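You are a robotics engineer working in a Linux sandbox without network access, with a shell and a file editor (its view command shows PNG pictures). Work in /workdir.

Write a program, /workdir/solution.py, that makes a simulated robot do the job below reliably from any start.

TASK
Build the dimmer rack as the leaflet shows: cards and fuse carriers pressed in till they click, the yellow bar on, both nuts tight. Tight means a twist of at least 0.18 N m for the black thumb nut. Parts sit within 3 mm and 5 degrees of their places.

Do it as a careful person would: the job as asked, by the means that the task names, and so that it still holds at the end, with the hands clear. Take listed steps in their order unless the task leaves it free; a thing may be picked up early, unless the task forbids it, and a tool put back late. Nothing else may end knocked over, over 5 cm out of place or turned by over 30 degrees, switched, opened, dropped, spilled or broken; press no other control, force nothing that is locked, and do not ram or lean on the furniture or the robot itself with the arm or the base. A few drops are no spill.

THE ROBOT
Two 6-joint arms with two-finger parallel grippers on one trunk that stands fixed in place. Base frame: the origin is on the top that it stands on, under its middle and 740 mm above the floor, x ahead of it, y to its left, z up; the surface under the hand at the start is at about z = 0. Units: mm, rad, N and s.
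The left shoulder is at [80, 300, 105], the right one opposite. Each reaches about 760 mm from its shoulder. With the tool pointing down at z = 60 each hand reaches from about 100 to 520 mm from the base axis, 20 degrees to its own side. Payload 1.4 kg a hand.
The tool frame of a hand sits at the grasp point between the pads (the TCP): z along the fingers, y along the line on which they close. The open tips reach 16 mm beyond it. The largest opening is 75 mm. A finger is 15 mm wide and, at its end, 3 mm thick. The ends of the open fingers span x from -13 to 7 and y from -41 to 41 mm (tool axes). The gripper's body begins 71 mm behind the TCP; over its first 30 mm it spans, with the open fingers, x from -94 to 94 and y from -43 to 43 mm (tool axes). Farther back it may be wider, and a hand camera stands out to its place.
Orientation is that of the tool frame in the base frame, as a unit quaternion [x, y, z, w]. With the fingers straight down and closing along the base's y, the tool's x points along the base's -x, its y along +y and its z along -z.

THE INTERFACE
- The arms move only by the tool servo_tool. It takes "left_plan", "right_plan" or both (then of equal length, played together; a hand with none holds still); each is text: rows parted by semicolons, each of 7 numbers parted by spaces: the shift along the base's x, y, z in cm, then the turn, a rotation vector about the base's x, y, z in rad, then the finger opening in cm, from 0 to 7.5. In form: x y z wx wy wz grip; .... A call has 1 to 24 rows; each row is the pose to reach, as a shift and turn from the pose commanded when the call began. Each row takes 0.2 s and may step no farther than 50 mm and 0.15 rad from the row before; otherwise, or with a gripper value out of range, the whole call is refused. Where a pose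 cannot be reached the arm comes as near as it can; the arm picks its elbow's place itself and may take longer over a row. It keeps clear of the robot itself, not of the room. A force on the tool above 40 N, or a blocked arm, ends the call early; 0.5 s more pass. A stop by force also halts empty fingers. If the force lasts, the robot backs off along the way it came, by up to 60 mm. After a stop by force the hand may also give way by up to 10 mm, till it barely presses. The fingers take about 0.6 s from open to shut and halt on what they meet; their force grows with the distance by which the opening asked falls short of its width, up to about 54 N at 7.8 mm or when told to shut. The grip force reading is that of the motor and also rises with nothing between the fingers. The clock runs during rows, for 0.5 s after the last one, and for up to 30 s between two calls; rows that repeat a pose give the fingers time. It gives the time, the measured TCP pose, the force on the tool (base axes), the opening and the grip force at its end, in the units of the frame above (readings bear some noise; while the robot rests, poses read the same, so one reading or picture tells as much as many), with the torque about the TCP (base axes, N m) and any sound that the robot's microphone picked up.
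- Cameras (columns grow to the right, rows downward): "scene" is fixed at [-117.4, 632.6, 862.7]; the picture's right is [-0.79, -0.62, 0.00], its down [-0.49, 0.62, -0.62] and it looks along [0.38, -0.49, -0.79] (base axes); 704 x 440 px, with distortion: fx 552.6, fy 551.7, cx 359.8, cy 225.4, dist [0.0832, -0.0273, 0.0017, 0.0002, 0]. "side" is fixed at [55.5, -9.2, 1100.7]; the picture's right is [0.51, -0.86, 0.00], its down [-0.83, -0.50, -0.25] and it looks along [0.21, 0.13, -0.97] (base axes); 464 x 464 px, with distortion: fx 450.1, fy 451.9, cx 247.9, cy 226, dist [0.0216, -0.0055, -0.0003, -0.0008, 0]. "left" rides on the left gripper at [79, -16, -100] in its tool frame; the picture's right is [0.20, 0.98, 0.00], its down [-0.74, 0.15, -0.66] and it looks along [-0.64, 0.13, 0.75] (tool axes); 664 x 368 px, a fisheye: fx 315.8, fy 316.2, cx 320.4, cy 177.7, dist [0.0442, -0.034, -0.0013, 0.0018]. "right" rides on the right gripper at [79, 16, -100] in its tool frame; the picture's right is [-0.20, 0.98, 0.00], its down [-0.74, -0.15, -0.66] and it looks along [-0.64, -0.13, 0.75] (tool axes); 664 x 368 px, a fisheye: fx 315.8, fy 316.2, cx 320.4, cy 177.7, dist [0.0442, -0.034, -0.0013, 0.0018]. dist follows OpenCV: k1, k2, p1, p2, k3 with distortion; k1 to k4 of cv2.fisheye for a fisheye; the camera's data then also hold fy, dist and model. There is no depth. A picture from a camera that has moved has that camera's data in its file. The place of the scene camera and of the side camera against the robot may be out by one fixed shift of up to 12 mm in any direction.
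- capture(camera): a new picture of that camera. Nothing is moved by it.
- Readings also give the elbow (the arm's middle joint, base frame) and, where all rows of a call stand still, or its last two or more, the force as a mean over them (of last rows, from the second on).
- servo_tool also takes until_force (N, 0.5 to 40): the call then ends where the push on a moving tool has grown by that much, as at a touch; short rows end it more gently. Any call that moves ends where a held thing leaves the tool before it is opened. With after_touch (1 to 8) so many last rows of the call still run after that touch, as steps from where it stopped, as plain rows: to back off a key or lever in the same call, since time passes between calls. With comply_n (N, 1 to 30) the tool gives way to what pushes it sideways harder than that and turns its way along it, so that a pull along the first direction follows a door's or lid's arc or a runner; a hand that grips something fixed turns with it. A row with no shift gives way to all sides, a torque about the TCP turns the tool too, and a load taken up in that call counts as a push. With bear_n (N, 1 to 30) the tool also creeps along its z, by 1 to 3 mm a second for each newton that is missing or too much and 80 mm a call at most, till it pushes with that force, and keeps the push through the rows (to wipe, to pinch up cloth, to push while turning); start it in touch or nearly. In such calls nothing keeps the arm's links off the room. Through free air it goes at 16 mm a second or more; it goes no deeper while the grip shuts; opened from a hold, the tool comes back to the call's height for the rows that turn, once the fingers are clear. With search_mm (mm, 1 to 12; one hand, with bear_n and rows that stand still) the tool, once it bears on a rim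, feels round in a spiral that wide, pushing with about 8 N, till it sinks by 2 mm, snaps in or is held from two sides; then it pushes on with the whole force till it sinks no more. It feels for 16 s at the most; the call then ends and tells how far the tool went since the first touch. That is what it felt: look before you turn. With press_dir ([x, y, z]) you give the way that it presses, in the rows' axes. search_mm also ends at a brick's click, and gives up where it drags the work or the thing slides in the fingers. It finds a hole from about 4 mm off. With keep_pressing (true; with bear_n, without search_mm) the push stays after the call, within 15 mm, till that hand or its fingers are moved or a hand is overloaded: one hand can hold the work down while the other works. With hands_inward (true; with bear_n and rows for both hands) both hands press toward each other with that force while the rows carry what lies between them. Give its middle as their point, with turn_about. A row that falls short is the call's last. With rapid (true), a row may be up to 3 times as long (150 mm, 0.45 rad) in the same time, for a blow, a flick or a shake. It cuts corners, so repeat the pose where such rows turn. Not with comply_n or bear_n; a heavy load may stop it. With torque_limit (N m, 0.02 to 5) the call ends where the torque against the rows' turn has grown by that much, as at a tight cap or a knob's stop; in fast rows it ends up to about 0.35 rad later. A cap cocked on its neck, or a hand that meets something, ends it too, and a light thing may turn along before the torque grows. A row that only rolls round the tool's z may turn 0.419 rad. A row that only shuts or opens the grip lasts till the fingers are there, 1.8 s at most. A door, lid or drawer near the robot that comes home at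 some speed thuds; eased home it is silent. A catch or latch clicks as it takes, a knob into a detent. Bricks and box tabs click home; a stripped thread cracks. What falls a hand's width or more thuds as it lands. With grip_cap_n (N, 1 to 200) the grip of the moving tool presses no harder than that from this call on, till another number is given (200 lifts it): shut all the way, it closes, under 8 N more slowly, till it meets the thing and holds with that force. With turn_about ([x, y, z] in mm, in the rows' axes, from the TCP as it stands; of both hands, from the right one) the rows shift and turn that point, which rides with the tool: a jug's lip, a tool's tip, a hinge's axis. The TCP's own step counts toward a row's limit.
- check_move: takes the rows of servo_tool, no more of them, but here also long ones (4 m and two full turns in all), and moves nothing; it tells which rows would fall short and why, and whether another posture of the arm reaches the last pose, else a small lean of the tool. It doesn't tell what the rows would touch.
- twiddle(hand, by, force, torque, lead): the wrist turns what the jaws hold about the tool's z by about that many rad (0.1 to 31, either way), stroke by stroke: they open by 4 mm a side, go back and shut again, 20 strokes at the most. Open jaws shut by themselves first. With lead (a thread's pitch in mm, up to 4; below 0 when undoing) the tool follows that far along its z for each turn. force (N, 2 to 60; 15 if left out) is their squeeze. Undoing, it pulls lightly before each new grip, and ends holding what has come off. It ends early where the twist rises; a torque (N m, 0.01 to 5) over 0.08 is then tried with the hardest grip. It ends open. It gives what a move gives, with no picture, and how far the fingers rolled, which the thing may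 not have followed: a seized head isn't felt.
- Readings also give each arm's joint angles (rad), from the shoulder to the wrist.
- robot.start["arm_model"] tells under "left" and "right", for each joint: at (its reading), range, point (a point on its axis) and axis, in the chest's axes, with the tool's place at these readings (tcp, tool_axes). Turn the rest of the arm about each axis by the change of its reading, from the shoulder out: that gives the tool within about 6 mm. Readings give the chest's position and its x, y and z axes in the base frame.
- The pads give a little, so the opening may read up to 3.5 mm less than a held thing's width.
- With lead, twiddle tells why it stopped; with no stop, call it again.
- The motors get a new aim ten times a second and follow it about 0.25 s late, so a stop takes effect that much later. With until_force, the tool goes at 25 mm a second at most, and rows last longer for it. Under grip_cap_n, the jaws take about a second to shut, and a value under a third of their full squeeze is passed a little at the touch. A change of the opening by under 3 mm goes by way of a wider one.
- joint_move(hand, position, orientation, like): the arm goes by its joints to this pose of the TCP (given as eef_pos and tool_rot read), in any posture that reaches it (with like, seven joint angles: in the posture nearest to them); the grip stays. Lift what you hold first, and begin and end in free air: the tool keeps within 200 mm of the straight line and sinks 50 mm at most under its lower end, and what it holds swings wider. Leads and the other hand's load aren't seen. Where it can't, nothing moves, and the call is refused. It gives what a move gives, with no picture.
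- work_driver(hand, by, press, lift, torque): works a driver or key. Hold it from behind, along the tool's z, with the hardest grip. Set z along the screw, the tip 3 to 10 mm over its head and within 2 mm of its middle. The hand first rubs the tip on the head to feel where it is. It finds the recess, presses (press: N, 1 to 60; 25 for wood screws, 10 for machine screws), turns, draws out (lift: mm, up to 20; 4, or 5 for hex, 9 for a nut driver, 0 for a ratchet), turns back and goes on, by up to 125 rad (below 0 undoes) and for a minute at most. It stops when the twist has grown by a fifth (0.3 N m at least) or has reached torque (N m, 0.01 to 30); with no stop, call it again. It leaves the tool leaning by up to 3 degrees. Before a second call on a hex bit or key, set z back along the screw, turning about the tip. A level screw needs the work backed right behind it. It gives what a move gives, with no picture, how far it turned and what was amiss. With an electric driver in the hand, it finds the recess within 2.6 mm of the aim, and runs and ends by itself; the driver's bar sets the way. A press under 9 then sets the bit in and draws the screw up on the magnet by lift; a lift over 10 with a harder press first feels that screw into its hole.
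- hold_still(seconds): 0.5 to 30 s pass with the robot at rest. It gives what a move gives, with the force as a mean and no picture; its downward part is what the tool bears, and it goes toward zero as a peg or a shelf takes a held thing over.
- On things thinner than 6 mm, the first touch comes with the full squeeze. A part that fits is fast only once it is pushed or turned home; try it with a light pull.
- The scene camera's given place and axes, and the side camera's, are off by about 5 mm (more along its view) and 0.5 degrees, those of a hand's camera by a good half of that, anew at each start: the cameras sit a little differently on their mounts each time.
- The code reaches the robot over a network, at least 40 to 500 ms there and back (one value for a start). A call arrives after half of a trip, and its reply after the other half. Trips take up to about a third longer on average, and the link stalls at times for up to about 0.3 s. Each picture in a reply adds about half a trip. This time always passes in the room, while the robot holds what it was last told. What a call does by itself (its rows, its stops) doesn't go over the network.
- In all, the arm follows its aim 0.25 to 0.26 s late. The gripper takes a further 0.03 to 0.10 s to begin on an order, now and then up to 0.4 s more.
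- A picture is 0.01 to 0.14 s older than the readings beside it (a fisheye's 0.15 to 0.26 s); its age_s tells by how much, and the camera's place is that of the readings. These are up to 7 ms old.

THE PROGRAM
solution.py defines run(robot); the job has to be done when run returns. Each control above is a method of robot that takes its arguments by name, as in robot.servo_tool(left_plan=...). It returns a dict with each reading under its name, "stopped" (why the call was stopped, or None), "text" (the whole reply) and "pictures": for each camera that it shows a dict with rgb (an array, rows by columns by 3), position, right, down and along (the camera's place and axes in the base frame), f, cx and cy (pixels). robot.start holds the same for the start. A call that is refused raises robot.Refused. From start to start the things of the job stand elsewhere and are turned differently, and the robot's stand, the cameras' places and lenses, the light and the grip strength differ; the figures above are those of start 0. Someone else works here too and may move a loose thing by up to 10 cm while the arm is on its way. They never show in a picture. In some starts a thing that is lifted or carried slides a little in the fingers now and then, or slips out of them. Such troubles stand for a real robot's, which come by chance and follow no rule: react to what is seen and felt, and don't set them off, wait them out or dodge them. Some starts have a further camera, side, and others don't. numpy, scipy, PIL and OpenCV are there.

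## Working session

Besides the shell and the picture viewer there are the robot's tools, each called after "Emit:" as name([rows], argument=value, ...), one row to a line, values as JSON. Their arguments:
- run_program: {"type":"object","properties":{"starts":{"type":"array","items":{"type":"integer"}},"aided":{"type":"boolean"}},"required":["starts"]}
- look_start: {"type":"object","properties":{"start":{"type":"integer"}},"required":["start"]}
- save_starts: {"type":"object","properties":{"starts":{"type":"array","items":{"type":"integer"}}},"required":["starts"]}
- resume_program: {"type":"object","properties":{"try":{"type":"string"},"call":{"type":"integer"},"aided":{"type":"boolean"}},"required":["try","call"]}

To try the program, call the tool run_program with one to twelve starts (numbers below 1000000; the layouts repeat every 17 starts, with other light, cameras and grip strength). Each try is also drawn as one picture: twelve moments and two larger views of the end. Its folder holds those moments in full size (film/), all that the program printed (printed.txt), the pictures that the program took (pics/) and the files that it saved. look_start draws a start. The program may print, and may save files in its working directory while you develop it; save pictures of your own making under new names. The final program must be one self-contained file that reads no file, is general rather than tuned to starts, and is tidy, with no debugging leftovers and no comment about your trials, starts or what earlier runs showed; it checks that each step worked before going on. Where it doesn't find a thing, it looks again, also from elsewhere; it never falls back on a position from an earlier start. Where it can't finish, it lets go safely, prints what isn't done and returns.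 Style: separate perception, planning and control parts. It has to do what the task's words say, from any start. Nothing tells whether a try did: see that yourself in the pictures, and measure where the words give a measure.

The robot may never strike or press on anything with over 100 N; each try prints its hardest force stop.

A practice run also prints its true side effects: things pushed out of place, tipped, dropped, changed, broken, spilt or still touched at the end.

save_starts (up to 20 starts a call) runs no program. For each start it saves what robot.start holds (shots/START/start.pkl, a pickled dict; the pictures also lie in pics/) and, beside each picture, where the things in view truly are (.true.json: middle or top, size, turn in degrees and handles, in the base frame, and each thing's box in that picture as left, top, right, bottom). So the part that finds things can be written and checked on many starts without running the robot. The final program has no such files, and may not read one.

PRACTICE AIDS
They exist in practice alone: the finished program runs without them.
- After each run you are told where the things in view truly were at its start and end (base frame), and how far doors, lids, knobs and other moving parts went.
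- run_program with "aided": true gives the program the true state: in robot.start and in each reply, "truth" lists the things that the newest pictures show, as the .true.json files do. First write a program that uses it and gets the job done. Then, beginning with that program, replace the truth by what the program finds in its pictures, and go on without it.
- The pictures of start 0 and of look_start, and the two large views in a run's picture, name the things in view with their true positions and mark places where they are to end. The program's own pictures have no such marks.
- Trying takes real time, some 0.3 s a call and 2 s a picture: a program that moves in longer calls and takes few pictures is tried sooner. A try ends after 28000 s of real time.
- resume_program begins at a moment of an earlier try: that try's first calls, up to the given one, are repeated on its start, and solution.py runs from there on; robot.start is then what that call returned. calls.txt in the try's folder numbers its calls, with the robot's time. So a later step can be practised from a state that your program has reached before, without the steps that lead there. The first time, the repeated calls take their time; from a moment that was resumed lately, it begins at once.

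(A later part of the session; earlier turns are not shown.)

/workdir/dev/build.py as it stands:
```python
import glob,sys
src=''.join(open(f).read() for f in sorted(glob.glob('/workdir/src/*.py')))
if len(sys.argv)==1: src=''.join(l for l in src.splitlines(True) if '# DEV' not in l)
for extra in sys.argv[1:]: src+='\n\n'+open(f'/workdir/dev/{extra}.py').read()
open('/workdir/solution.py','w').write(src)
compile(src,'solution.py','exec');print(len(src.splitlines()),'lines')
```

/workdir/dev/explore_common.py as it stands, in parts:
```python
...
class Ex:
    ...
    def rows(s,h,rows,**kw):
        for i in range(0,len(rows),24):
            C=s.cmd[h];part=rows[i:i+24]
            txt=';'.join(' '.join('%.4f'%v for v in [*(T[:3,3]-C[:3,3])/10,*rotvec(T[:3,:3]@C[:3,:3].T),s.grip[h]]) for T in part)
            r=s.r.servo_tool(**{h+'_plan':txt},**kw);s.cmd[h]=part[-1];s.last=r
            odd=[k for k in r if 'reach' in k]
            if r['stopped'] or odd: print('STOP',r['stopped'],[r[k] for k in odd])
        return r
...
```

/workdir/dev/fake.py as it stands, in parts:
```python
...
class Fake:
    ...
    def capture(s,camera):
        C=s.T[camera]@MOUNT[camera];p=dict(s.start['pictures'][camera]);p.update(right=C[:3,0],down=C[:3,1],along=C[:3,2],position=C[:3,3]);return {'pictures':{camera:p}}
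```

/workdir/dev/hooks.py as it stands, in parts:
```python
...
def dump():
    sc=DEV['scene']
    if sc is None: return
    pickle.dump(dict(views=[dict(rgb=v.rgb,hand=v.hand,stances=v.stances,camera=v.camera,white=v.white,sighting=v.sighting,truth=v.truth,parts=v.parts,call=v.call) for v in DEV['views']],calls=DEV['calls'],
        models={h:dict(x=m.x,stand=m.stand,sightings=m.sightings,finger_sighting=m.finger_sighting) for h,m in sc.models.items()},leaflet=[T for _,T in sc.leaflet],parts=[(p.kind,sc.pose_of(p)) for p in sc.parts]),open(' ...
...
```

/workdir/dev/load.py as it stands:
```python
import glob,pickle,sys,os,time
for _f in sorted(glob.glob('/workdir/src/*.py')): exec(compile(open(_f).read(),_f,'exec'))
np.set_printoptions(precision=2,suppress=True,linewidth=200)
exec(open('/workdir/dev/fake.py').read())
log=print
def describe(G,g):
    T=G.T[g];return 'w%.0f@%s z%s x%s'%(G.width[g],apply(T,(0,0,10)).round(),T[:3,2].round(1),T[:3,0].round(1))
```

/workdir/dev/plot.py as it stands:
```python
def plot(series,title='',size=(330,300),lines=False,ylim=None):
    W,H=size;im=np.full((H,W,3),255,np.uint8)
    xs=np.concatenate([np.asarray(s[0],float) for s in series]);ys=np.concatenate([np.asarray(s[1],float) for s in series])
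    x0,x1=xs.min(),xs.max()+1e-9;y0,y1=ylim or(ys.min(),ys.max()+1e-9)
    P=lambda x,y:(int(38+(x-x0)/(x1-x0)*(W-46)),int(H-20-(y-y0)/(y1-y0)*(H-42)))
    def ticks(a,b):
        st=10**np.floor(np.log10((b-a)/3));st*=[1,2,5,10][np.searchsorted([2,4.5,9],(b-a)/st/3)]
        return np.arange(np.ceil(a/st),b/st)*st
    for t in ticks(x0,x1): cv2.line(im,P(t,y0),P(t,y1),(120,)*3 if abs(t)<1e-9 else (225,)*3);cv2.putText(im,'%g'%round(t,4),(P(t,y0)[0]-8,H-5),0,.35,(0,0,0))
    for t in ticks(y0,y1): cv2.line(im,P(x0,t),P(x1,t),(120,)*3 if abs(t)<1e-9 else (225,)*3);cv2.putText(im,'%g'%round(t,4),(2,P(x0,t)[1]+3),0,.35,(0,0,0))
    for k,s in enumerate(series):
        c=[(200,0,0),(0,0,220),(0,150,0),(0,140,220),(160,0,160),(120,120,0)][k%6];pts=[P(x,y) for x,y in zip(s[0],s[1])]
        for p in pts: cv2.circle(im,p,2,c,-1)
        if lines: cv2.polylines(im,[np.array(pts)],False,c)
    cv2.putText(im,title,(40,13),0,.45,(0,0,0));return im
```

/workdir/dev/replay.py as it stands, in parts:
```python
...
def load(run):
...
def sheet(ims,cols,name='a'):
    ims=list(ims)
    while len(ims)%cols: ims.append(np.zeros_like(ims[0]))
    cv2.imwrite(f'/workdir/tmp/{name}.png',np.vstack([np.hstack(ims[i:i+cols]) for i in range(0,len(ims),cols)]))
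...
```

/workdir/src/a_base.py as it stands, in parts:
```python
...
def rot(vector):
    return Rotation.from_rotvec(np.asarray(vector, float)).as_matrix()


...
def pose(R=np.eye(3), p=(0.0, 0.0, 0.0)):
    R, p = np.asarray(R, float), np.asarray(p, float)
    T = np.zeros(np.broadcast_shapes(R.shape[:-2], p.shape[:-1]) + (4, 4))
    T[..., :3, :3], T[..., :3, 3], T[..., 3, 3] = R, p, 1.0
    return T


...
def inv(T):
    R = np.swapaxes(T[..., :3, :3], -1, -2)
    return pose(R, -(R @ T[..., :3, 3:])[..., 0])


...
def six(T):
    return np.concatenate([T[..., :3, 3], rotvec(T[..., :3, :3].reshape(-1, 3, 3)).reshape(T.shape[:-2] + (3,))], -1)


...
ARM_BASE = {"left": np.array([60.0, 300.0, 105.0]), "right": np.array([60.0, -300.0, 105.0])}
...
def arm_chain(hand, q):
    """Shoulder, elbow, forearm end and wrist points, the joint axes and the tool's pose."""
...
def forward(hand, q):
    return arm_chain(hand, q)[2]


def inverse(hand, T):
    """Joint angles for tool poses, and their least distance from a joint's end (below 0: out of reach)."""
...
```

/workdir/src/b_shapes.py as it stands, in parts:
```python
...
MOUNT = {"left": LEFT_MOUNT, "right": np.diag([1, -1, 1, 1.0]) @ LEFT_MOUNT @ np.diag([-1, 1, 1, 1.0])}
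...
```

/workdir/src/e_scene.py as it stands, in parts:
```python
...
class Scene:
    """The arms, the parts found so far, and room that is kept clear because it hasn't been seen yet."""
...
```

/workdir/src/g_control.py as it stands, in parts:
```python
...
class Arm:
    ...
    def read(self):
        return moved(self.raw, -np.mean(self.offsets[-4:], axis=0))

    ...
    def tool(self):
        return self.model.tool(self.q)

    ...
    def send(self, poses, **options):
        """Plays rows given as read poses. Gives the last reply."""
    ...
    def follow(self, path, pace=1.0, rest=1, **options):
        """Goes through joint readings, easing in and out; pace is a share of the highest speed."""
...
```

```bash
cd /workdir && cut -c1-200 runs/010_start2/dev.txt | sed 's/ F .*//'
```

```text
[ 0.54 -0.18  0.43  0.81  0.38  2.54]
move t 3.5 xyz err [0. 0. 0.] qerr [0. 0. 0. 0. 0. 0.] ja [ 24.52  -2.98   0.   106.23  53.57  71.91 117.69]
 hold t 4.7 xyz err [-0.1  0.   0. ] qerr [ 0.01 -0.02  0.02 -0.   -0.    0.01] ja [ 24.52  -2.98   0.   106.23  53.57  71.91 117.69]
 hold t 5.9 xyz err [-0.1  0.   0. ] qerr [ 0.01 -0.02  0.02 -0.   -0.    0.01] ja [ 24.52  -2.98   0.   106.23  53.57  71.91 117.69]
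 hold t 7.1 xyz err [-0.1  0.   0. ] qerr [ 0.01 -0.02  0.02 -0.   -0.    0.01] ja [ 24.52  -3.09   0.   106.23  53.57  71.91 117.69]
 hold t 8.3 xyz err [-0.1  0.   0. ] qerr [ 0.01 -0.02  0.02 -0.   -0.    0.01] ja [ 24.52  -3.09   0.   106.23  53.57  71.91 117.69]
 hold t 9.5 xyz err [-0.1  0.   0. ] qerr [ 0.01 -0.02  0.02 -0.   -0.    0.01] ja [ 24.52  -3.09   0.   106.23  53.57  71.91 117.69]
 hold t 10.8 xyz err [-0.2  0.   0. ] qerr [ 0.02 -0.04  0.04 -0.   -0.01  0.02] ja [ 24.52  -3.09   0.   106.23  53.57  71.91 117.69]
 hold3 t 14.5 xyz err [-0.2  0.1  0. ] qerr [ 0.03 -0.03  0.03 -0.01 -0.01  0.03] ja [ 24.52  -3.09   0.   106.23  53.57  71.91 117.69]
step (0, 0, -10) t 15.7 xyz err [-0.8 -0.1  0. ] qerr [ 0.09 -0.29  0.32 -0.2  -0.11  0.09] ja [ 24.52  -3.21   0.   108.58  51.28  71.91 117.69]
   hold t 16.9 xyz err [-0.9 -0.1  0. ] qerr [ 0.09 -0.31  0.34 -0.2  -0.11  0.1 ] ja [ 24.52  -3.21   0.   108.58  51.28  71.91 117.69]
   hold t 18.2 xyz err [-0.9 -0.1  0. ] qerr [ 0.09 -0.31  0.34 -0.2  -0.11  0.1 ] ja [ 24.52  -3.21   0.   108.58  51.28  71.91 117.69]
step (0, 0, 10) t 19.3 xyz err [-0.8  0.9 -1. ] qerr [ 0.2  -0.16  0.46 -0.47 -0.02  0.14] ja [ 24.69  -3.21   0.   106.68  53.11  71.91 117.91]
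   hold t 20.5 xyz err [-0.8  0.9 -1. ] qerr [ 0.2  -0.16  0.46 -0.47 -0.02  0.14] ja [ 24.69  -3.21   0.   106.68  53.11  71.91 117.91]
   hold t 21.7 xyz err [-0.8  0.9 -0.9] qerr [ 0.2  -0.16  0.43 -0.44 -0.02  0.14] ja [ 24.69  -3.21   0.   106.68  53.11  71.91 117.91]
step (1, 0, 0) t 22.9 xyz err [-1.8  1.  -0.9] qerr [ 0.3  -0.36  0.62 -0.47 -0.06  0.23] ja [ 24.69  -3.21   0.   106.63  53.11  71.91 117.91]
   hold t 24.1 xyz err [-1.8  1.  -0.8] qerr [ 0.3  -0.36  0.6  -0.44 -0.06  0.23] ja [ 24.69  -3.21   0.   106.63  53.11  71.91 117.91]
   hold t 25.3 xyz err [-1.8  1.  -0.8] qerr [ 0.3  -0.36  0.6  -0.44 -0.06  0.23] ja [ 24.69  -3.21   0.   106.63  53.11  71.91 117.91]
step (1, 0, 0) t 26.4 xyz err [-2.4  0.6 -0.8] qerr [ 0.3  -0.56  0.8  -0.47 -0.09  0.4 ] ja [ 24.58  -3.21   0.   106.63  53.11  71.91 117.91]
   hold t 27.7 xyz err [-2.4  0.7 -0.7] qerr [ 0.36 -0.68  0.92 -0.64 -0.19  0.47] ja [ 24.58  -3.21   0.   106.63  53.11  71.91 117.91]
   hold t 28.9 xyz err [-2.3  0.7 -0.7] qerr [ 0.35 -0.66  0.9  -0.64 -0.18  0.46] ja [ 24.58  -3.21   0.   106.63  53.11  71.91 117.91]
step (1, 0, 0) t 30.0 xyz err [-3.1  0.6 -0.7] qerr [ 0.39 -0.83  1.07 -0.65 -0.2   0.5 ] ja [ 24.58  -3.21   0.   106.63  53.23  71.91 117.8 ]
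   hold t 31.2 xyz err [-3.1  0.6 -0.7] qerr [ 0.39 -0.83  1.07 -0.65 -0.2   0.5 ] ja [ 24.58  -3.21   0.   106.63  53.23  71.91 117.8 ]
   hold t 32.5 xyz err [-3.   0.6 -0.7] qerr [ 0.39 -0.81  1.05 -0.65 -0.2   0.49] ja [ 24.58  -3.21   0.   106.63  53.23  71.91 117.8 ]
step (-1, 0, 0) t 33.6 xyz err [-2.3  1.  -0.6] qerr [ 0.4  -0.63  0.86 -0.64 -0.2   0.51] ja [ 24.58  -3.21   0.   106.63  53.11  71.79 117.91]
   hold t 34.8 xyz err [-2.3  1.  -0.6] qerr [ 0.4  -0.63  0.86 -0.64 -0.2   0.51] ja [ 24.58  -3.21   0.   106.63  53.11  71.79 117.91]
   hold t 36.1 xyz err [-2.3  1.  -0.6] qerr [ 0.32 -0.54  0.79 -0.57 -0.03  0.28] ja [ 24.58  -3.21   0.   106.63  53.11  71.79 117.91]
step (-1, 0, 0) t 37.2 xyz err [-1.3  1.  -0.6] qerr [ 0.24 -0.34  0.59 -0.55 -0.    0.2 ] ja [ 24.58  -3.21   0.   106.63  53.11  71.79 117.91]
   hold t 38.4 xyz err [-1.3  1.  -0.5] qerr [ 0.24 -0.34  0.57 -0.53 -0.    0.2 ] ja [ 24.58  -3.21   0.   106.63  53.23  71.79 117.91]
   hold t 39.6 xyz err [-1.3  1.  -0.5] qerr [ 0.24 -0.34  0.57 -0.53 -0.    0.2 ] ja [ 24.58  -3.21   0.   106.63  53.23  71.79 117.91]
step (-1, 0, 0) t 40.8 xyz err [-1.   1.1 -0.6] qerr [ 0.28 -0.24  0.44 -0.43 -0.08  0.38] ja [ 24.69  -3.21   0.   106.63  53.29  71.79 117.91]
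   hold t 42.0 xyz err [-1.   1.1 -0.6] qerr [ 0.28 -0.24  0.44 -0.43 -0.08  0.38] ja [ 24.69  -3.21   0.   106.63  53.29  71.79 117.91]
   hold t 43.2 xyz err [-1.   1.1 -0.5] qerr [ 0.28 -0.24  0.42 -0.41 -0.08  0.38] ja [ 24.69  -3.21   0.   106.63  53.29  71.79 117.91]
step (0, 1, 0) t 44.3 xyz err [-1.9  0.5  0.7] qerr [ 0.19 -0.25  0.07  0.17 -0.01 -0.14] ja [ 24.81  -3.21   0.   106.23  53.57  71.79 117.63]
   hold t 45.5 xyz err [-1.9  0.5  0.7] qerr [ 0.19 -0.25  0.07  0.17 -0.01 -0.14] ja [ 24.81  -3.21   0.   106.23  53.57  71.79 117.63]
   hold t 46.8 xyz err [-1.9  0.6  0.7] qerr [ 0.25 -0.36  0.22 -0.02 -0.11 -0.08] ja [ 24.81  -3.21   0.   106.23  53.57  71.79 117.63]
step (0, 1, 0) t 47.9 xyz err [-1.9 -0.4  0.8] qerr [ 0.07 -0.44  0.26  0.06 -0.04 -0.25] ja [ 24.81  -3.21   0.   106.23  53.57  71.79 117.63]
   hold t 49.1 xyz err [-1.9 -0.4  0.8] qerr [ 0.07 -0.44  0.26  0.06 -0.04 -0.25] ja [ 24.81  -3.21   0.   106.23  53.69  71.79 117.63]
   hold t 50.4 xyz err [-1.9 -0.4  0.9] qerr [ 0.07 -0.44  0.24  0.09 -0.04 -0.25] ja [ 24.81  -3.21   0.   106.23  53.69  71.79 117.63]
step (0, -1, 0) t 51.5 xyz err [-1.4  0.1  0.8] qerr [ 0.12 -0.3   0.13  0.04 -0.05 -0.21] ja [ 24.69  -3.21   0.   106.23  53.57  71.79 117.51]
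   hold t 52.8 xyz err [-1.4  0.1  0.8] qerr [ 0.12 -0.3   0.13  0.04 -0.05 -0.21] ja [ 24.69  -3.21   0.   106.23  53.57  71.79 117.51]
   hold t 54.0 xyz err [-1.4  0.1  0.8] qerr [ 0.12 -0.3   0.13  0.04 -0.05 -0.21] ja [ 24.69  -3.21   0.   106.23  53.57  71.79 117.51]
step (0, -1, 0) t 55.2 xyz err [-1.1  0.6  0.5] qerr [ 0.18 -0.2   0.11 -0.06 -0.08 -0.14] ja [ 24.58  -3.21   0.   106.23  53.57  71.79 117.51]
   hold t 56.4 xyz err [-1.1  0.6  0.5] qerr [ 0.18 -0.2   0.11 -0.06 -0.08 -0.14] ja [ 24.58  -3.21   0.   106.23  53.57  71.79 117.51]
   hold t 57.6 xyz err [-1.1  0.6  0.5] qerr [ 0.18 -0.2   0.11 -0.06 -0.08 -0.14] ja [ 24.58  -3.21   0.   106.23  53.57  71.79 117.51]
step (0, 0, -1) t 58.8 xyz err [-1.4  0.8  1.1] qerr [ 0.24 -0.25  0.02  0.06 -0.1  -0.09] ja [ 24.69  -3.21   0.   106.28  53.57  71.79 117.51]
   hold t 60.0 xyz err [-1.5  0.8  1. ] qerr [ 0.25 -0.27  0.06  0.04 -0.11 -0.08] ja [ 24.69  -3.21   0.   106.28  53.57  71.79 117.51]
   hold t 61.2 xyz err [-1.5  0.8  1. ] qerr [ 0.25 -0.27  0.06  0.04 -0.11 -0.08] ja [ 24.69  -3.21   0.   106.28  53.57  71.79 117.51]
step (0, 0, -1) t 62.3 xyz err [-1.5  0.8  2. ] qerr [ 0.25 -0.27 -0.17  0.26 -0.11 -0.08] ja [ 24.69  -3.21   0.   106.28  53.57  71.79 117.51]
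   hold t 63.5 xyz err [-1.3  1.   2.1] qerr [ 0.27 -0.21 -0.25  0.28 -0.12 -0.06] ja [ 24.69  -3.21   0.   106.28  53.57  71.79 117.51]
   hold t 64.8 xyz err [-1.3  1.   2.1] qerr [ 0.27 -0.21 -0.25  0.28 -0.12 -0.06] ja [ 24.69  -3.21   0.   106.28  53.57  71.79 117.51]
step (0, 0, -1) t 65.9 xyz err [-1.3  1.3  2.1] qerr [ 0.25 -0.13 -0.29  0.28  0.03 -0.14] ja [ 24.69  -3.21   0.   106.51  53.29  71.79 117.51]
   hold t 67.1 xyz err [-1.3  1.3  2.1] qerr [ 0.25 -0.13 -0.29  0.28  0.03 -0.14] ja [ 24.69  -3.21   0.   106.51  53.29  71.79 117.51]
   hold t 68.3 xyz err [-1.4  1.3  2.1] qerr [ 0.26 -0.15 -0.27  0.28  0.02 -0.13] ja [ 24.69  -3.21   0.   106.51  53.29  71.79 117.51]
go t 69.5 xyz err [-1.39  0.34 -0.32] qerr [-0.01 -0.14  0.29 -0.09  0.35 -0.12] ja [ 24.58  -3.21   0.   107.77  53.11  72.02 117.91]
 dither 1.5 t 70.5 xyz err [-1.69  0.74 -0.22] qerr [ 0.01 -0.08  0.23 -0.04  0.48 -0.26] ja [ 24.58  -3.32   0.   107.77  53.    72.02 117.91]
   hold t 72.1 xyz err [-1.69  0.74 -0.22] qerr [ 0.01 -0.08  0.23 -0.04  0.48 -0.26] ja [ 24.58  -3.32   0.   107.77  53.    72.02 117.91]
go t 73.3 xyz err [-3.59 -0.28  1.01] qerr [-0.05 -0.53  0.4   0.22  0.57 -0.48] ja [ 26.01  -2.58   0.   107.09  51.91  72.59 117.69]
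 dither 1.5 t 74.2 xyz err [-5.59  2.82  2.41] qerr [ 0.23 -0.6   0.47  0.    1.31 -0.43] ja [ 26.3   -2.58   0.   107.2   51.68  71.91 117.69]
   hold t 75.9 xyz err [-5.69  2.92  2.31] qerr [ 0.26 -0.61  0.51 -0.03  1.3  -0.4 ] ja [ 26.41  -2.58   0.   107.2   51.68  71.91 117.69]
go t 77.0 xyz err [-8.17  4.    0.93] qerr [ 0.36 -0.63  0.75  0.21  1.72 -0.37] ja [ 23.72  -2.92   0.   106.11  51.11  72.02 117.28]
 dither 1.5 t 80.6 xyz err [-6.27  2.8   3.93] qerr [ 0.21 -1.05  0.75 -0.24  1.38 -0.47] ja [ 23.61  -3.32   0.   106.    50.71  72.31 117.11]
   hold t 82.3 xyz err [-6.27  2.8   3.93] qerr [ 0.21 -1.05  0.75 -0.24  1.38 -0.47] ja [ 23.61  -3.32   0.   106.    50.71  72.31 117.11]
go t 83.4 xyz err [-5.87  2.22  5.73] qerr [ 0.01 -1.18  0.59 -0.11  1.58 -0.7 ] ja [ 24.01  -2.41   0.   105.83  52.31  73.11 117.51]
 dither 1.0 t 87.1 xyz err [-5.17  3.12  4.53] qerr [ 0.2  -0.85  0.42 -0.13  1.33 -0.58] ja [ 24.12  -1.89   0.   105.48  52.43  73.22 117.51]
   hold t 88.8 xyz err [-5.47  4.02  4.93] qerr [ 0.38 -0.81  0.28 -0.05  1.26 -0.5 ] ja [ 24.18  -1.89   0.   105.48  52.43  73.22 117.51]
go t 89.9 xyz err [-6.68  2.18  2.46] qerr [ 0.12 -0.87  0.73  0.02  1.44 -0.69] ja [ 24.98  -1.89   0.   105.02  51.39  73.63 117.63]
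 dither 1.0 t 90.8 xyz err [-6.68  4.38  4.36] qerr [ 0.15 -0.94  0.82 -0.53  2.14 -0.76] ja [ 25.1   -1.89   0.   105.08  50.88  72.99 117.63]
   hold t 92.5 xyz err [-7.08  4.88  4.16] qerr [ 0.28 -0.9   0.77 -0.44  2.05 -0.66] ja [ 25.21  -1.89   0.   105.08  50.88  72.99 117.69]
go t 93.7 xyz err [-6.81  5.97  2.83] qerr [ 0.34 -0.77  1.02 -0.92  2.17 -1.  ] ja [ 24.12  -2.01   0.   105.08  51.11  72.71 117.8 ]
 dither 1.0 t 94.6 xyz err [-8.81  5.87  3.43] qerr [ 0.34 -1.29  1.57 -1.14  2.47 -0.9 ] ja [ 24.12  -2.58   0.   105.71  50.82  72.31 117.8 ]
   hold t 96.3 xyz err [-9.01  5.97  3.23] qerr [ 0.37 -1.32  1.64 -1.2   2.45 -0.87] ja [ 24.12  -2.58   0.   105.71  50.82  72.31 117.8 ]
go t 97.2 xyz err [-7.27 11.44 10.61] qerr [ 0.39 -1.12  0.63 -1.69  3.79 -2.62] ja [ 23.38  -2.52   0.   105.6   52.02  72.48 117.91]
 dither 0.6 t 100.8 xyz err [-6.47  8.64 11.41] qerr [-0.17 -1.09  0.36 -1.15  4.03 -2.92] ja [ 22.92  -2.52   0.   105.42  52.48  72.31 117.69]
   hold t 102.5 xyz err [-6.47  8.64 11.41] qerr [-0.17 -1.09  0.36 -1.15  4.03 -2.92] ja [ 22.92  -2.52   0.   105.42  52.48  72.31 117.69]
go t 103.5 xyz err [-2.04 -0.68 13.73] qerr [-1.41 -1.49 -0.01 -0.71  2.91 -5.  ] ja [ 23.09  -2.01   0.   105.42  52.48  71.62 117.69]
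 dither 0.6 t 107.0 xyz err [-2.74  0.92 11.23] qerr [-1.28 -1.22  0.32 -1.07  3.28 -5.  ] ja [ 23.32  -1.78   0.   105.71  52.31  71.28 117.69]
   hold t 108.8 xyz err [-2.74  0.92 11.33] qerr [-1.28 -1.22  0.3  -1.05  3.28 -5.  ] ja [ 23.32  -1.78   0.   105.71  52.31  71.28 117.69]
go t 109.9 xyz err [-2.16 -3.02 14.07] qerr [-1.99 -1.52  0.02 -0.39  3.52 -6.04] ja [ 24.58  -0.52   0.   105.83  51.51  70.99 117.51]
 dither 0.6 t 110.8 xyz err [-2.76 -2.32 14.07] qerr [-1.87 -1.55  0.07 -0.41  3.58 -5.91] ja [ 24.69  -0.52   0.   105.83  51.51  70.99 117.51]
   hold t 112.6 xyz err [-2.76 -2.22 14.07] qerr [-1.85 -1.54  0.06 -0.42  3.57 -5.89] ja [ 24.81  -0.52   0.   105.83  51.51  70.99 117.51]
pic [-2.77 -3.47 12.81] [-2.24 -1.84  0.95 -1.02  3.63 -6.23]
pic [-2.77 -3.47 12.88] [-2.24 -1.84  0.92 -1.    3.63 -6.23]
pic [-2.77 -3.47 12.88] [-2.24 -1.84  0.92 -1.    3.63 -6.23]
```

```bash
cd /workdir && cat > dev/ex3.py <<'EOF'
import pickle
np.set_printoptions(precision=2,suppress=True,linewidth=200)
def log(*a): pass
def run(robot):
    sc=Scene(robot);arm=sc.arms['right'];rows=[]
    def note(tag,rep,C):
        raw=pose(Rotation.from_quat(rep['right_tool_rot']).as_matrix(),rep['right_eef_pos'])
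        p=robot.capture(camera='right')['pictures']['right']
        axes = Rotation.from_matrix(np.array([p[key] for key in ("right", "down", "along")]).T).as_matrix()
        rows.append((tag,C,raw,pose(axes,p['position'])@inv(MOUNT['right']),rep['right_force']))
    for n,q in enumerate((np.array([0.6,0.1,0.0,0.9,0.3,0.5]),)):
        note('move',arm.follow([q]),arm.aim)
        s=np.radians(0.2)*np.array([1,-1,1,-1,1,1])
        for d in [1]*9+[-1]*14+[1]*10+[-3,3,-4,4,-5,5,-6,6]:
            q=q+d*s;note(n,arm.send(forward('right',np.array([q]*2))),arm.aim)
    pickle.dump(rows,open('ex.pkl','wb'))
EOF
python3 dev/build.py ex3
```

```text
2021 lines
```

Emit:
run_program(starts=[2,12], aided=true)

```text
start 2: the program ran to its end; ended at 63 s after 84 calls; force stops 0; side effects: none; picture: runs/011_start2/film.png
truly, at the start (base frame, mm): locking bar middle [255.0, 267.0, 23.0], turned -90.0 degrees; power card middle [216.0, 77.0, 31.0], turned -22.0 degrees; triac card middle [407.0, 346.0, 37.0], turned -85.0 degrees; control card middle [207.0, -129.0, 18.0], turned 16.0 degrees; triac card middle [472.0, -183.0, 20.0], turned -164.0 degrees; triac card middle [516.0, 230.0, 19.0], turned 129.0 degrees; fuse carrier middle [285.0, -377.0, 20.0], turned 73.0 degrees; fuse carrier middle [290.0, -426.0, 20.0], turned 15.0 degrees; fuse carrier middle [341.0, -385.0, 20.0], turned -118.0 degrees; black thumb nut middle [454.0, 105.0, 16.0], turned -25.0 degrees; black thumb nut middle [287.0, -139.0, 16.0], turned 27.0 degrees; dimmer rack case middle [325.0, 15.0, 66.0], turned -90.0 degrees; rack kitting board middle [375.0, 15.0, 22.0], turned -90.0 degrees; leaflet middle [668.0, 88.0, 133.0], turned -86.0 degrees; scrap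 tray middle [245.0, 695.0, 13.0], turned -92.0 degrees
truly, at the end (base frame, mm): locking bar middle [255.0, 267.0, 23.0], turned -90.0 degrees; power card middle [216.0, 77.0, 31.0], turned -22.0 degrees; triac card middle [407.0, 346.0, 37.0], turned -85.0 degrees; control card middle [207.0, -129.0, 18.0], turned 16.0 degrees; triac card middle [472.0, -183.0, 20.0], turned -164.0 degrees; triac card middle [516.0, 230.0, 19.0], turned 129.0 degrees; fuse carrier middle [285.0, -377.0, 20.0], turned 73.0 degrees; fuse carrier middle [290.0, -426.0, 20.0], turned 15.0 degrees; fuse carrier middle [341.0, -385.0, 20.0], turned -118.0 degrees; black thumb nut middle [454.0, 105.0, 16.0], turned -25.0 degrees; black thumb nut middle [287.0, -139.0, 16.0], turned 27.0 degrees; dimmer rack case middle [325.0, 15.0, 66.0], turned -90.0 degrees; rack kitting board middle [375.0, 15.0, 22.0], turned -90.0 degrees; leaflet middle [668.0, 88.0, 133.0], turned -86.0 degrees; scrap tray middle [245.0, 695.0, 13.0], turned -92.0 degrees

start 12: the program ran to its end; ended at 80 s after 84 calls; force stops 0; side effects: none; picture: runs/011_start12/film.png
truly, at the start (base frame, mm): locking bar middle [255.0, 267.0, 23.0], turned -90.0 degrees; power card middle [370.0, 264.0, 60.0], turned -90.0 degrees; triac card middle [478.0, 283.0, 20.0], turned 116.0 degrees; control card middle [472.0, -180.0, 16.0], turned -160.0 degrees; triac card middle [125.0, -65.0, 12.0], turned -179.0 degrees; triac card middle [333.0, 410.0, 17.0], turned -76.0 degrees; fuse carrier middle [248.0, -413.0, 20.0], turned 162.0 degrees; fuse carrier middle [330.0, -216.0, 28.0], turned -139.0 degrees; fuse carrier middle [365.0, -133.0, 28.0], turned 110.0 degrees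; black thumb nut middle [159.0, -250.0, 8.0], turned -143.0 degrees; black thumb nut middle [401.0, -342.0, 16.0], turned 81.0 degrees; dimmer rack case middle [325.0, 15.0, 66.0], turned -90.0 degrees; rack kitting board middle [375.0, 15.0, 22.0], turned -90.0 degrees; leaflet middle [667.0, 21.0, 133.0], turned -88.0 degrees; scrap tray middle [245.0, 695.0, 13.0], turned -92.0 degrees
truly, at the end (base frame, mm): locking bar middle [255.0, 267.0, 23.0], turned -90.0 degrees; power card middle [370.0, 264.0, 60.0], turned -90.0 degrees; triac card middle [478.0, 283.0, 20.0], turned 116.0 degrees; control card middle [472.0, -180.0, 16.0], turned -160.0 degrees; triac card middle [125.0, -65.0, 12.0], turned -179.0 degrees; triac card middle [333.0, 410.0, 17.0], turned -76.0 degrees; fuse carrier middle [248.0, -413.0, 20.0], turned 162.0 degrees; fuse carrier middle [330.0, -216.0, 28.0], turned -139.0 degrees; fuse carrier middle [365.0, -133.0, 28.0], turned 110.0 degrees; black thumb nut middle [159.0, -250.0, 8.0], turned -143.0 degrees; black thumb nut middle [401.0, -342.0, 16.0], turned 81.0 degrees; dimmer rack case middle [325.0, 15.0, 66.0], turned -90.0 degrees; rack kitting board middle [375.0, 15.0, 22.0], turned -90.0 degrees; leaflet middle [667.0, 21.0, 133.0], turned -88.0 degrees; scrap tray middle [245.0, 695.0, 13.0], turned -92.0 degrees
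```

```bash
cd /workdir && cat > tmp/s3.py <<'EOF'
exec(open('/workdir/dev/load.py').read());exec(open('/workdir/dev/plot.py').read())
ims=[]
for run in sys.argv[1:]:
    rows=pickle.load(open(f'/workdir/runs/{run}/ex.pkl','rb'))
    C,A,B=(np.array([r[k] for r in rows]) for k in(1,2,3))
    c,a,b=(np.degrees(inverse('right',T)[0]) for T in(C,A,B));n=np.arange(len(c))
    ims+=[plot([(n,c[:,j]-c[0,j]),(n,b[:,j]-c[0,j]),(n,a[:,j]-c[0,j])],'j%d cmd/pic/reply'%(j+1),lines=True) for j in range(6)]
    d=A[:,:3,3]-B[:,:3,3];print(run,d.mean(0),d.std(0),np.degrees(six(A@inv(B))[:,3:]).mean(0),np.degrees(six(A@inv(B))[:,3:]).std(0))
    ims+=[plot([(c[:,j]-c[0,j],b[:,j]-c[:,j])],'err vs cmd',lines=True) for j in range(5)]+[plot([(n,d[:,k]) for k in range(3)],'reply-pic xyz',lines=True)]
cv2.imwrite('/workdir/tmp/a.png',np.vstack([np.hstack(ims[i:i+6]) for i in range(0,len(ims),6)]))
EOF
python3 tmp/s3.py 011_start2 011_start12
```

```text
011_start2 [-2.36  0.71  0.77] [0.17 0.17 0.18] [0.03 0.12 0.12] [0.05 0.05 0.04]
011_start12 [ 0.33 -1.1   0.04] [0.27 0.23 0.25] [ 0.02 -0.07 -0.01] [0.05 0.06 0.06]
```

View /workdir/tmp/a.png

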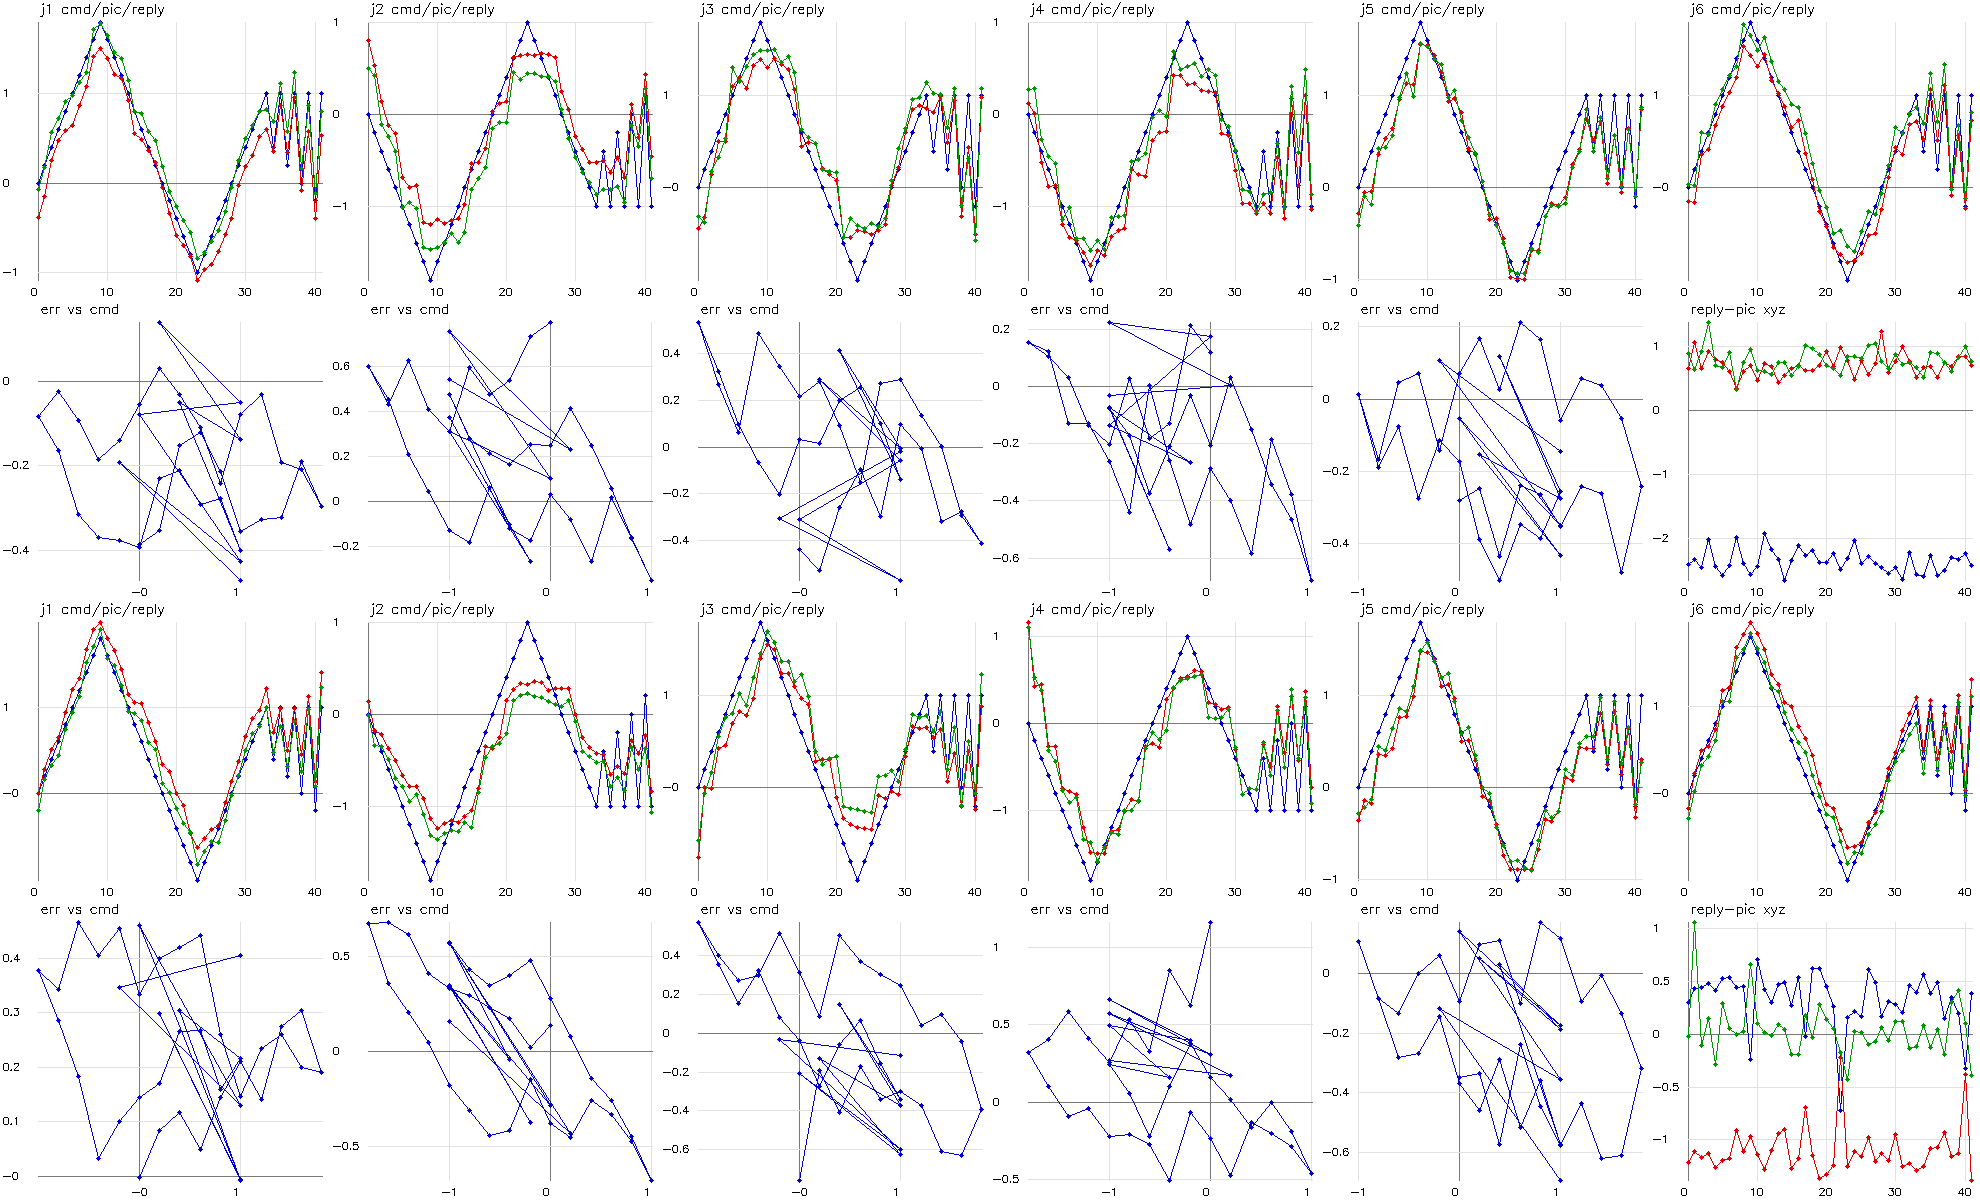

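```bash
cd /workdir && cat > tmp/s4.py <<'EOF'
exec(open('/workdir/dev/replay.py').read());exec(open('/workdir/dev/plot.py').read())
ims=[]
for run,h in (('009_start2','right'),('009_start12','right'),('009_start12','left')):
    D=pickle.load(open(f'/workdir/runs/{run}/dev.pkl','rb'))
    st=pickle.load(open(f"/workdir/shots/{run.split('start')[1]}/start.pkl",'rb'))
    def rd(r): return pose(Rotation.from_quat(r[h+'_tool_rot']).as_matrix(),r[h+'_eef_pos'])
    C=rd(st);E=[];TQ=[];K=[]
    for k,(n,kw,r) in enumerate(D['calls']):
        if n=='twiddle' and kw['hand']==h: break
        if n!='servo_tool' or h+'_plan' not in kw: continue
        R=np.array([[float(x) for x in s.split()] for s in kw[h+'_plan'].split(';')])
        C=pose(rot(R[:,3:6])@C[:3,:3],C[:3,3]+R[:,:3]*10)[-1]
        if r['stopped'] or any('out of reach' in key for key in r): print(run,h,k,r['stopped']);C=rd(r);continue
        m=inverse(h,rd(r))[0];pts,ax,tool=arm_chain(h,m);piv=pts[[0,0,1,2,3,3]].copy();piv[0]=ARM_BASE[h]
        F,M=np.array(r[h+'_force']),np.array(r[h+'_ft_torque'])
        TQ.append((np.cross(tool[:3,3]-piv,F)/1000*ax).sum(1)+ax@M);E.append(inverse(h,C)[0]-m);K.append(k)
        if np.linalg.norm(F)>3.5: print(k,'F',F,'M',M,'err',np.degrees(E[-1]),'tq',TQ[-1],'dxyz',C[:3,3]-rd(r)[:3,3])
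    E,TQ=np.array(E),np.array(TQ);ok=abs(E).max(1)<.35
    ims+=[plot([(np.degrees(E[ok,j]),TQ[ok,j])],'j%d torque vs cmd-meas'%(j+1)) for j in range(6)]
sheet(ims,6)
D=pickle.load(open(f'/workdir/runs/009_start12/dev.pkl','rb'))
for k in range(845,871):
    n,kw,r=D['calls'][k];print(k,n,[(t['centre'],t['yaw'],t['tilt']) for t in r.get('truth',[]) if 'nut' in t['name'] and t['centre'][2]>60],r.get('fingers rolled'))
EOF
python3 tmp/s4.py | cut -c1-220
```

```text
100 F [-2.4 -1.6  4. ] M [-0.12  0.19  0.03] err [-0.24  0.72  1.11 -2.17  0.13  0.13] tq [ 0.28 -1.42 -0.54  0.26 -0.24 -0.2 ] dxyz [ 2.16  0.87 -7.99]
174 F [-1.9  0.3  3.1] M [-0.07  0.21  0.04] err [-0.2   0.36  1.13 -2.03  0.    0.25] tq [ 0.83 -1.22 -0.76 -0.02  0.06 -0.08] dxyz [ 2.07  0.87 -6.21]
343 F [0.2 1.4 5.2] M [-0.1   0.2   0.03] err [-0.05  0.08  1.42 -1.8   0.23 -0.02] tq [ 0.41 -1.7  -1.76 -0.43 -0.01 -0.04] dxyz [ 0.42  0.85 -6.46]
385 F [-1.1 -0.2  5.6] M [-0.03 -0.03  0.01] err [-0.02  1.36  0.94 -1.6   0.39 -0.14] tq [ 0.35 -2.11 -1.42 -0.05  0.16  0.03] dxyz [ -0.1    1.43 -12.62]
487 F [-0.9 -2.3  3.2] M [-0.01  0.02  0.03] err [ 0.32  1.46  0.39 -0.7   0.17 -0.14] tq [-0.18 -1.11 -0.36  0.43 -0.04 -0.01] dxyz [ -1.07   2.58 -10.13]
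492 F [ 0.2 -1.   6.2] M [-0.06  0.    0.01] err [ 0.37  2.11  1.05 -1.11  0.54  0.  ] tq [-0.26 -2.11 -1.63 -0.07 -0.09 -0.03] dxyz [ -3.14   2.35 -17.23]
493 F [-0.7 -4.  11.7] M [-0.06 -0.01 -0.03] err [ 0.64  3.81  2.3  -1.27  2.1   0.48] tq [-0.68 -4.1  -2.56  0.35 -0.26 -0.  ] dxyz [-12.25   1.18 -33.57]
494 F [-1.5 -4.3 17.8] M [-0.13 -0.04 -0.02] err [ 0.66  5.38  3.37 -0.63  3.59  0.35] tq [-0.49 -6.26 -4.2   0.23 -0.19  0.  ] dxyz [-21.25  -3.88 -48.11]
009_start2 right 495 stopped in row 3 (right hand): the force on the tool passed its limit at 40 N (the readings are from after the stop); the commanded pose is now the measured one
500 F [2.2 5.1 0.9] M [ 0.09 -0.06  0.01] err [-0.25 -0.24  0.14  3.85 -0.05  0.12] tq [ 0.41 -0.49 -1.84 -1.44  0.2  -0.06] dxyz [ -8.66 -14.39  -2.11]
502 F [ 1.7  4.7 -0.2] M [ 0.14 -0.13  0.01] err [-0.13 -0.07  0.29  6.55 -0.35  0.35] tq [ 0.48 -0.18 -1.42 -1.33  0.2  -0.07] dxyz [-16.09 -24.2   -4.8 ]
503 F [ 1.6  3.2 -0.2] M [ 0.15 -0.11 -0.01] err [-0.04 -0.26  0.77  7.29 -0.53  0.5 ] tq [ 0.17 -0.16 -1.08 -1.02  0.08 -0.06] dxyz [-19.5  -28.46  -6.1 ]
506 F [ 1.8  5.9 -0.1] M [ 0.2  -0.11 -0.02] err [-0.32 -0.56  1.33  8.31 -0.54  0.04] tq [ 0.67 -0.26 -1.77 -1.6   0.34 -0.03] dxyz [-22.29 -34.77  -8.  ]
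507 F [ 1.7  5.5 -0.1] M [ 0.2  -0.11 -0.03] err [-0.12 -0.24  1.21  9.65 -1.17  0.18] tq [ 0.61 -0.26 -1.67 -1.5   0.32 -0.02] dxyz [-25.19 -39.16  -9.81]
508 F [ 2.5  5.4 -0.2] M [ 0.27 -0.13  0.03] err [-0.01 -0.01  1.36 10.6  -1.55  0.39] tq [ 0.41 -0.3  -1.81 -1.67  0.24 -0.11] dxyz [-27.88 -43.35 -11.61]
509 F [2.  5.8 0.6] M [ 0.29 -0.12  0.  ] err [-0.12  0.2   1.51 11.51 -1.53  0.44] tq [ 0.61 -0.59 -2.07 -1.72  0.37 -0.05] dxyz [-30.18 -47.54 -13.22]
510 F [ 2.2  4.  14.5] M [ 0.07 -0.06  0.02] err [-0.22  2.16  4.15  7.83 -1.58  0.22] tq [ 0.19 -5.22 -5.75 -1.95  0.31 -0.07] dxyz [-29.28 -47.99 -35.41]
165 F [-0.5  0.4  3.8] M [-0.06  0.09  0.05] err [-0.05  0.29  1.27 -1.38  0.49  0.28] tq [ 0.34 -1.53 -1.1  -0.2  -0.05 -0.05] dxyz [ 0.68  3.1  -7.83]
168 F [-0.1 -0.3  3.9] M [-0.1   0.05  0.02] err [-0.04  1.35  0.91 -1.02  1.8   0.41] tq [-0.03 -1.6  -1.07 -0.11 -0.24 -0.09] dxyz [ -1.56   6.56 -15.61]
169 F [ 0.4 -1.1  4.8] M [-0.11  0.03  0.02] err [ 0.09  1.67  0.55 -0.61  1.92  0.68] tq [-0.44 -2.04 -1.29 -0.09 -0.46 -0.13] dxyz [ -2.81   7.48 -16.73]
172 F [-0.6 -1.8  4.2] M [-0.16  0.03 -0.01] err [ 0.06  1.6   0.86 -0.79  2.14  0.81] tq [-0.33 -1.84 -0.9   0.25 -0.42 -0.17] dxyz [ -3.18   7.58 -17.81]
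173 F [-0.5 -0.9  3.4] M [-0.08  0.    0.02] err [ 0.03  1.46  1.14 -0.93  2.4   0.85] tq [-0.07 -1.5  -0.85  0.04 -0.26 -0.1 ] dxyz [ -3.8    7.58 -18.35]
174 F [ 0.4 -1.9  4.7] M [-0.07  0.06  0.03] err [-0.03  1.31  1.28 -0.95  2.54  0.69] tq [-0.67 -2.08 -1.18  0.05 -0.49 -0.15] dxyz [ -4.03   6.97 -18.09]
175 F [-0.2 -0.4  4. ] M [-0.12  0.05  0.05] err [ 0.02  1.16  1.47 -0.96  2.45  0.63] tq [ 0.   -1.65 -1.06 -0.07 -0.24 -0.13] dxyz [ -4.55   6.47 -17.93]
176 F [-1.2 -2.3  8. ] M [-0.23  0.14 -0.03] err [ 0.13  2.23  2.51 -1.82  2.39  0.86] tq [-0.28 -3.43 -1.91  0.21 -0.56 -0.21] dxyz [ -4.37   8.26 -30.72]
009_start12 right 177 stopped in row 10 (right hand): the force on the tool changed by as much as was asked; the commanded pose now lies on the row's line, as far along as the tool got
269 F [-1.9 -0.2  4.8] M [-0.1   0.22  0.03] err [-0.06 -0.1   1.18 -1.36 -0.68 -0.09] tq [ 0.53 -1.69 -1.11  0.08  0.05 -0.09] dxyz [ 1.77 -1.58 -3.59]
342 F [-0.4 -0.5  4.6] M [-0.1   0.22  0.01] err [-0.   -0.74  1.77 -2.01 -0.79 -0.07] tq [-0.03 -1.5  -1.2  -0.06 -0.15 -0.09] dxyz [ 1.38 -1.83 -1.94]
385 F [-0.7 -0.1  6.2] M [-0.05  0.02  0.  ] err [ 0.11  0.25  1.18 -0.81 -0.93  0.43] tq [ 0.24 -2.42 -1.69 -0.14 -0.03  0.  ] dxyz [ 0.84 -2.56 -6.8 ]
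427 F [-0.8 -1.2  7. ] M [-0.07  0.07  0.01] err [-0.44 -0.45  1.58 -1.72  0.12 -0.01] tq [ 0.03 -2.35 -1.7  -0.03  0.05  0.01] dxyz [ 1.82 -1.86 -3.88]
009_start12 right 828 None
009_start12 right 829 None
009_start12 right 830 None
009_start12 right 831 None
513 F [-0.2  2.9 10.2] M [0.05 0.02 0.03] err [-0.59  1.43  5.7  -7.17  1.21 -1.08] tq [ 0.57 -3.6  -2.42  0.02  0.13 -0.01] dxyz [ -1.28  -0.36 -32.15]
817 F [ 0.5 -0.8  4.8] M [0.05 0.   0.01] err [-0.91  1.46  1.17 -0.87  1.33 -1.21] tq [-0.1  -1.29 -1.35 -0.15 -0.3  -0.03] dxyz [ -0.56  -0.57 -13.49]
845 capture [([308.0, -91.0, 132.0], -72.0, 1)] None
846 capture [([308.0, -91.0, 132.0], -72.0, 1)] None
847 servo_tool [([307.0, -89.0, 133.0], -72.0, 1)] None
848 servo_tool [([306.0, -89.0, 133.0], -72.0, 1)] None
849 servo_tool [([306.0, -89.0, 134.0], -72.0, 1)] None
850 servo_tool [([307.0, -89.0, 133.0], -72.0, 1)] None
851 servo_tool [([307.0, -88.0, 133.0], -72.0, 1)] None
852 capture [([307.0, -88.0, 133.0], -72.0, 1)] None
853 capture [([307.0, -88.0, 133.0], -72.0, 1)] None
854 servo_tool [([308.0, -88.0, 134.0], -72.0, 1)] None
855 servo_tool [([308.0, -89.0, 133.0], -72.0, 0)] None
856 servo_tool [([308.0, -88.0, 135.0], -72.0, 0)] None
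857 servo_tool [([308.0, -89.0, 134.0], -72.0, 0)] None
858 servo_tool [([307.0, -89.0, 127.0], -72.0, 0)] None
859 twiddle [([307.0, -89.0, 124.0], 76.0, 0)] 16.232
860 capture [([307.0, -89.0, 124.0], 76.0, 0)] None
861 twiddle [([307.0, -89.0, 122.0], 77.0, 0)] 12.566
862 capture [([307.0, -89.0, 122.0], 77.0, 0)] None
863 twiddle [([307.0, -89.0, 121.0], -72.0, 0)] 9.425
864 capture [([307.0, -89.0, 121.0], -72.0, 0)] None
865 twiddle [([307.0, -89.0, 121.0], -72.0, 0)] 1.972
866 capture [([307.0, -89.0, 121.0], -72.0, 0)] None
867 servo_tool [([307.0, -89.0, 121.0], -72.0, 0)] None
868 servo_tool [([307.0, -89.0, 121.0], -72.0, 0)] None
869 servo_tool [([307.0, -89.0, 121.0], -72.0, 0)] None
870 servo_tool [([307.0, -89.0, 121.0], -72.0, 0)] None
```

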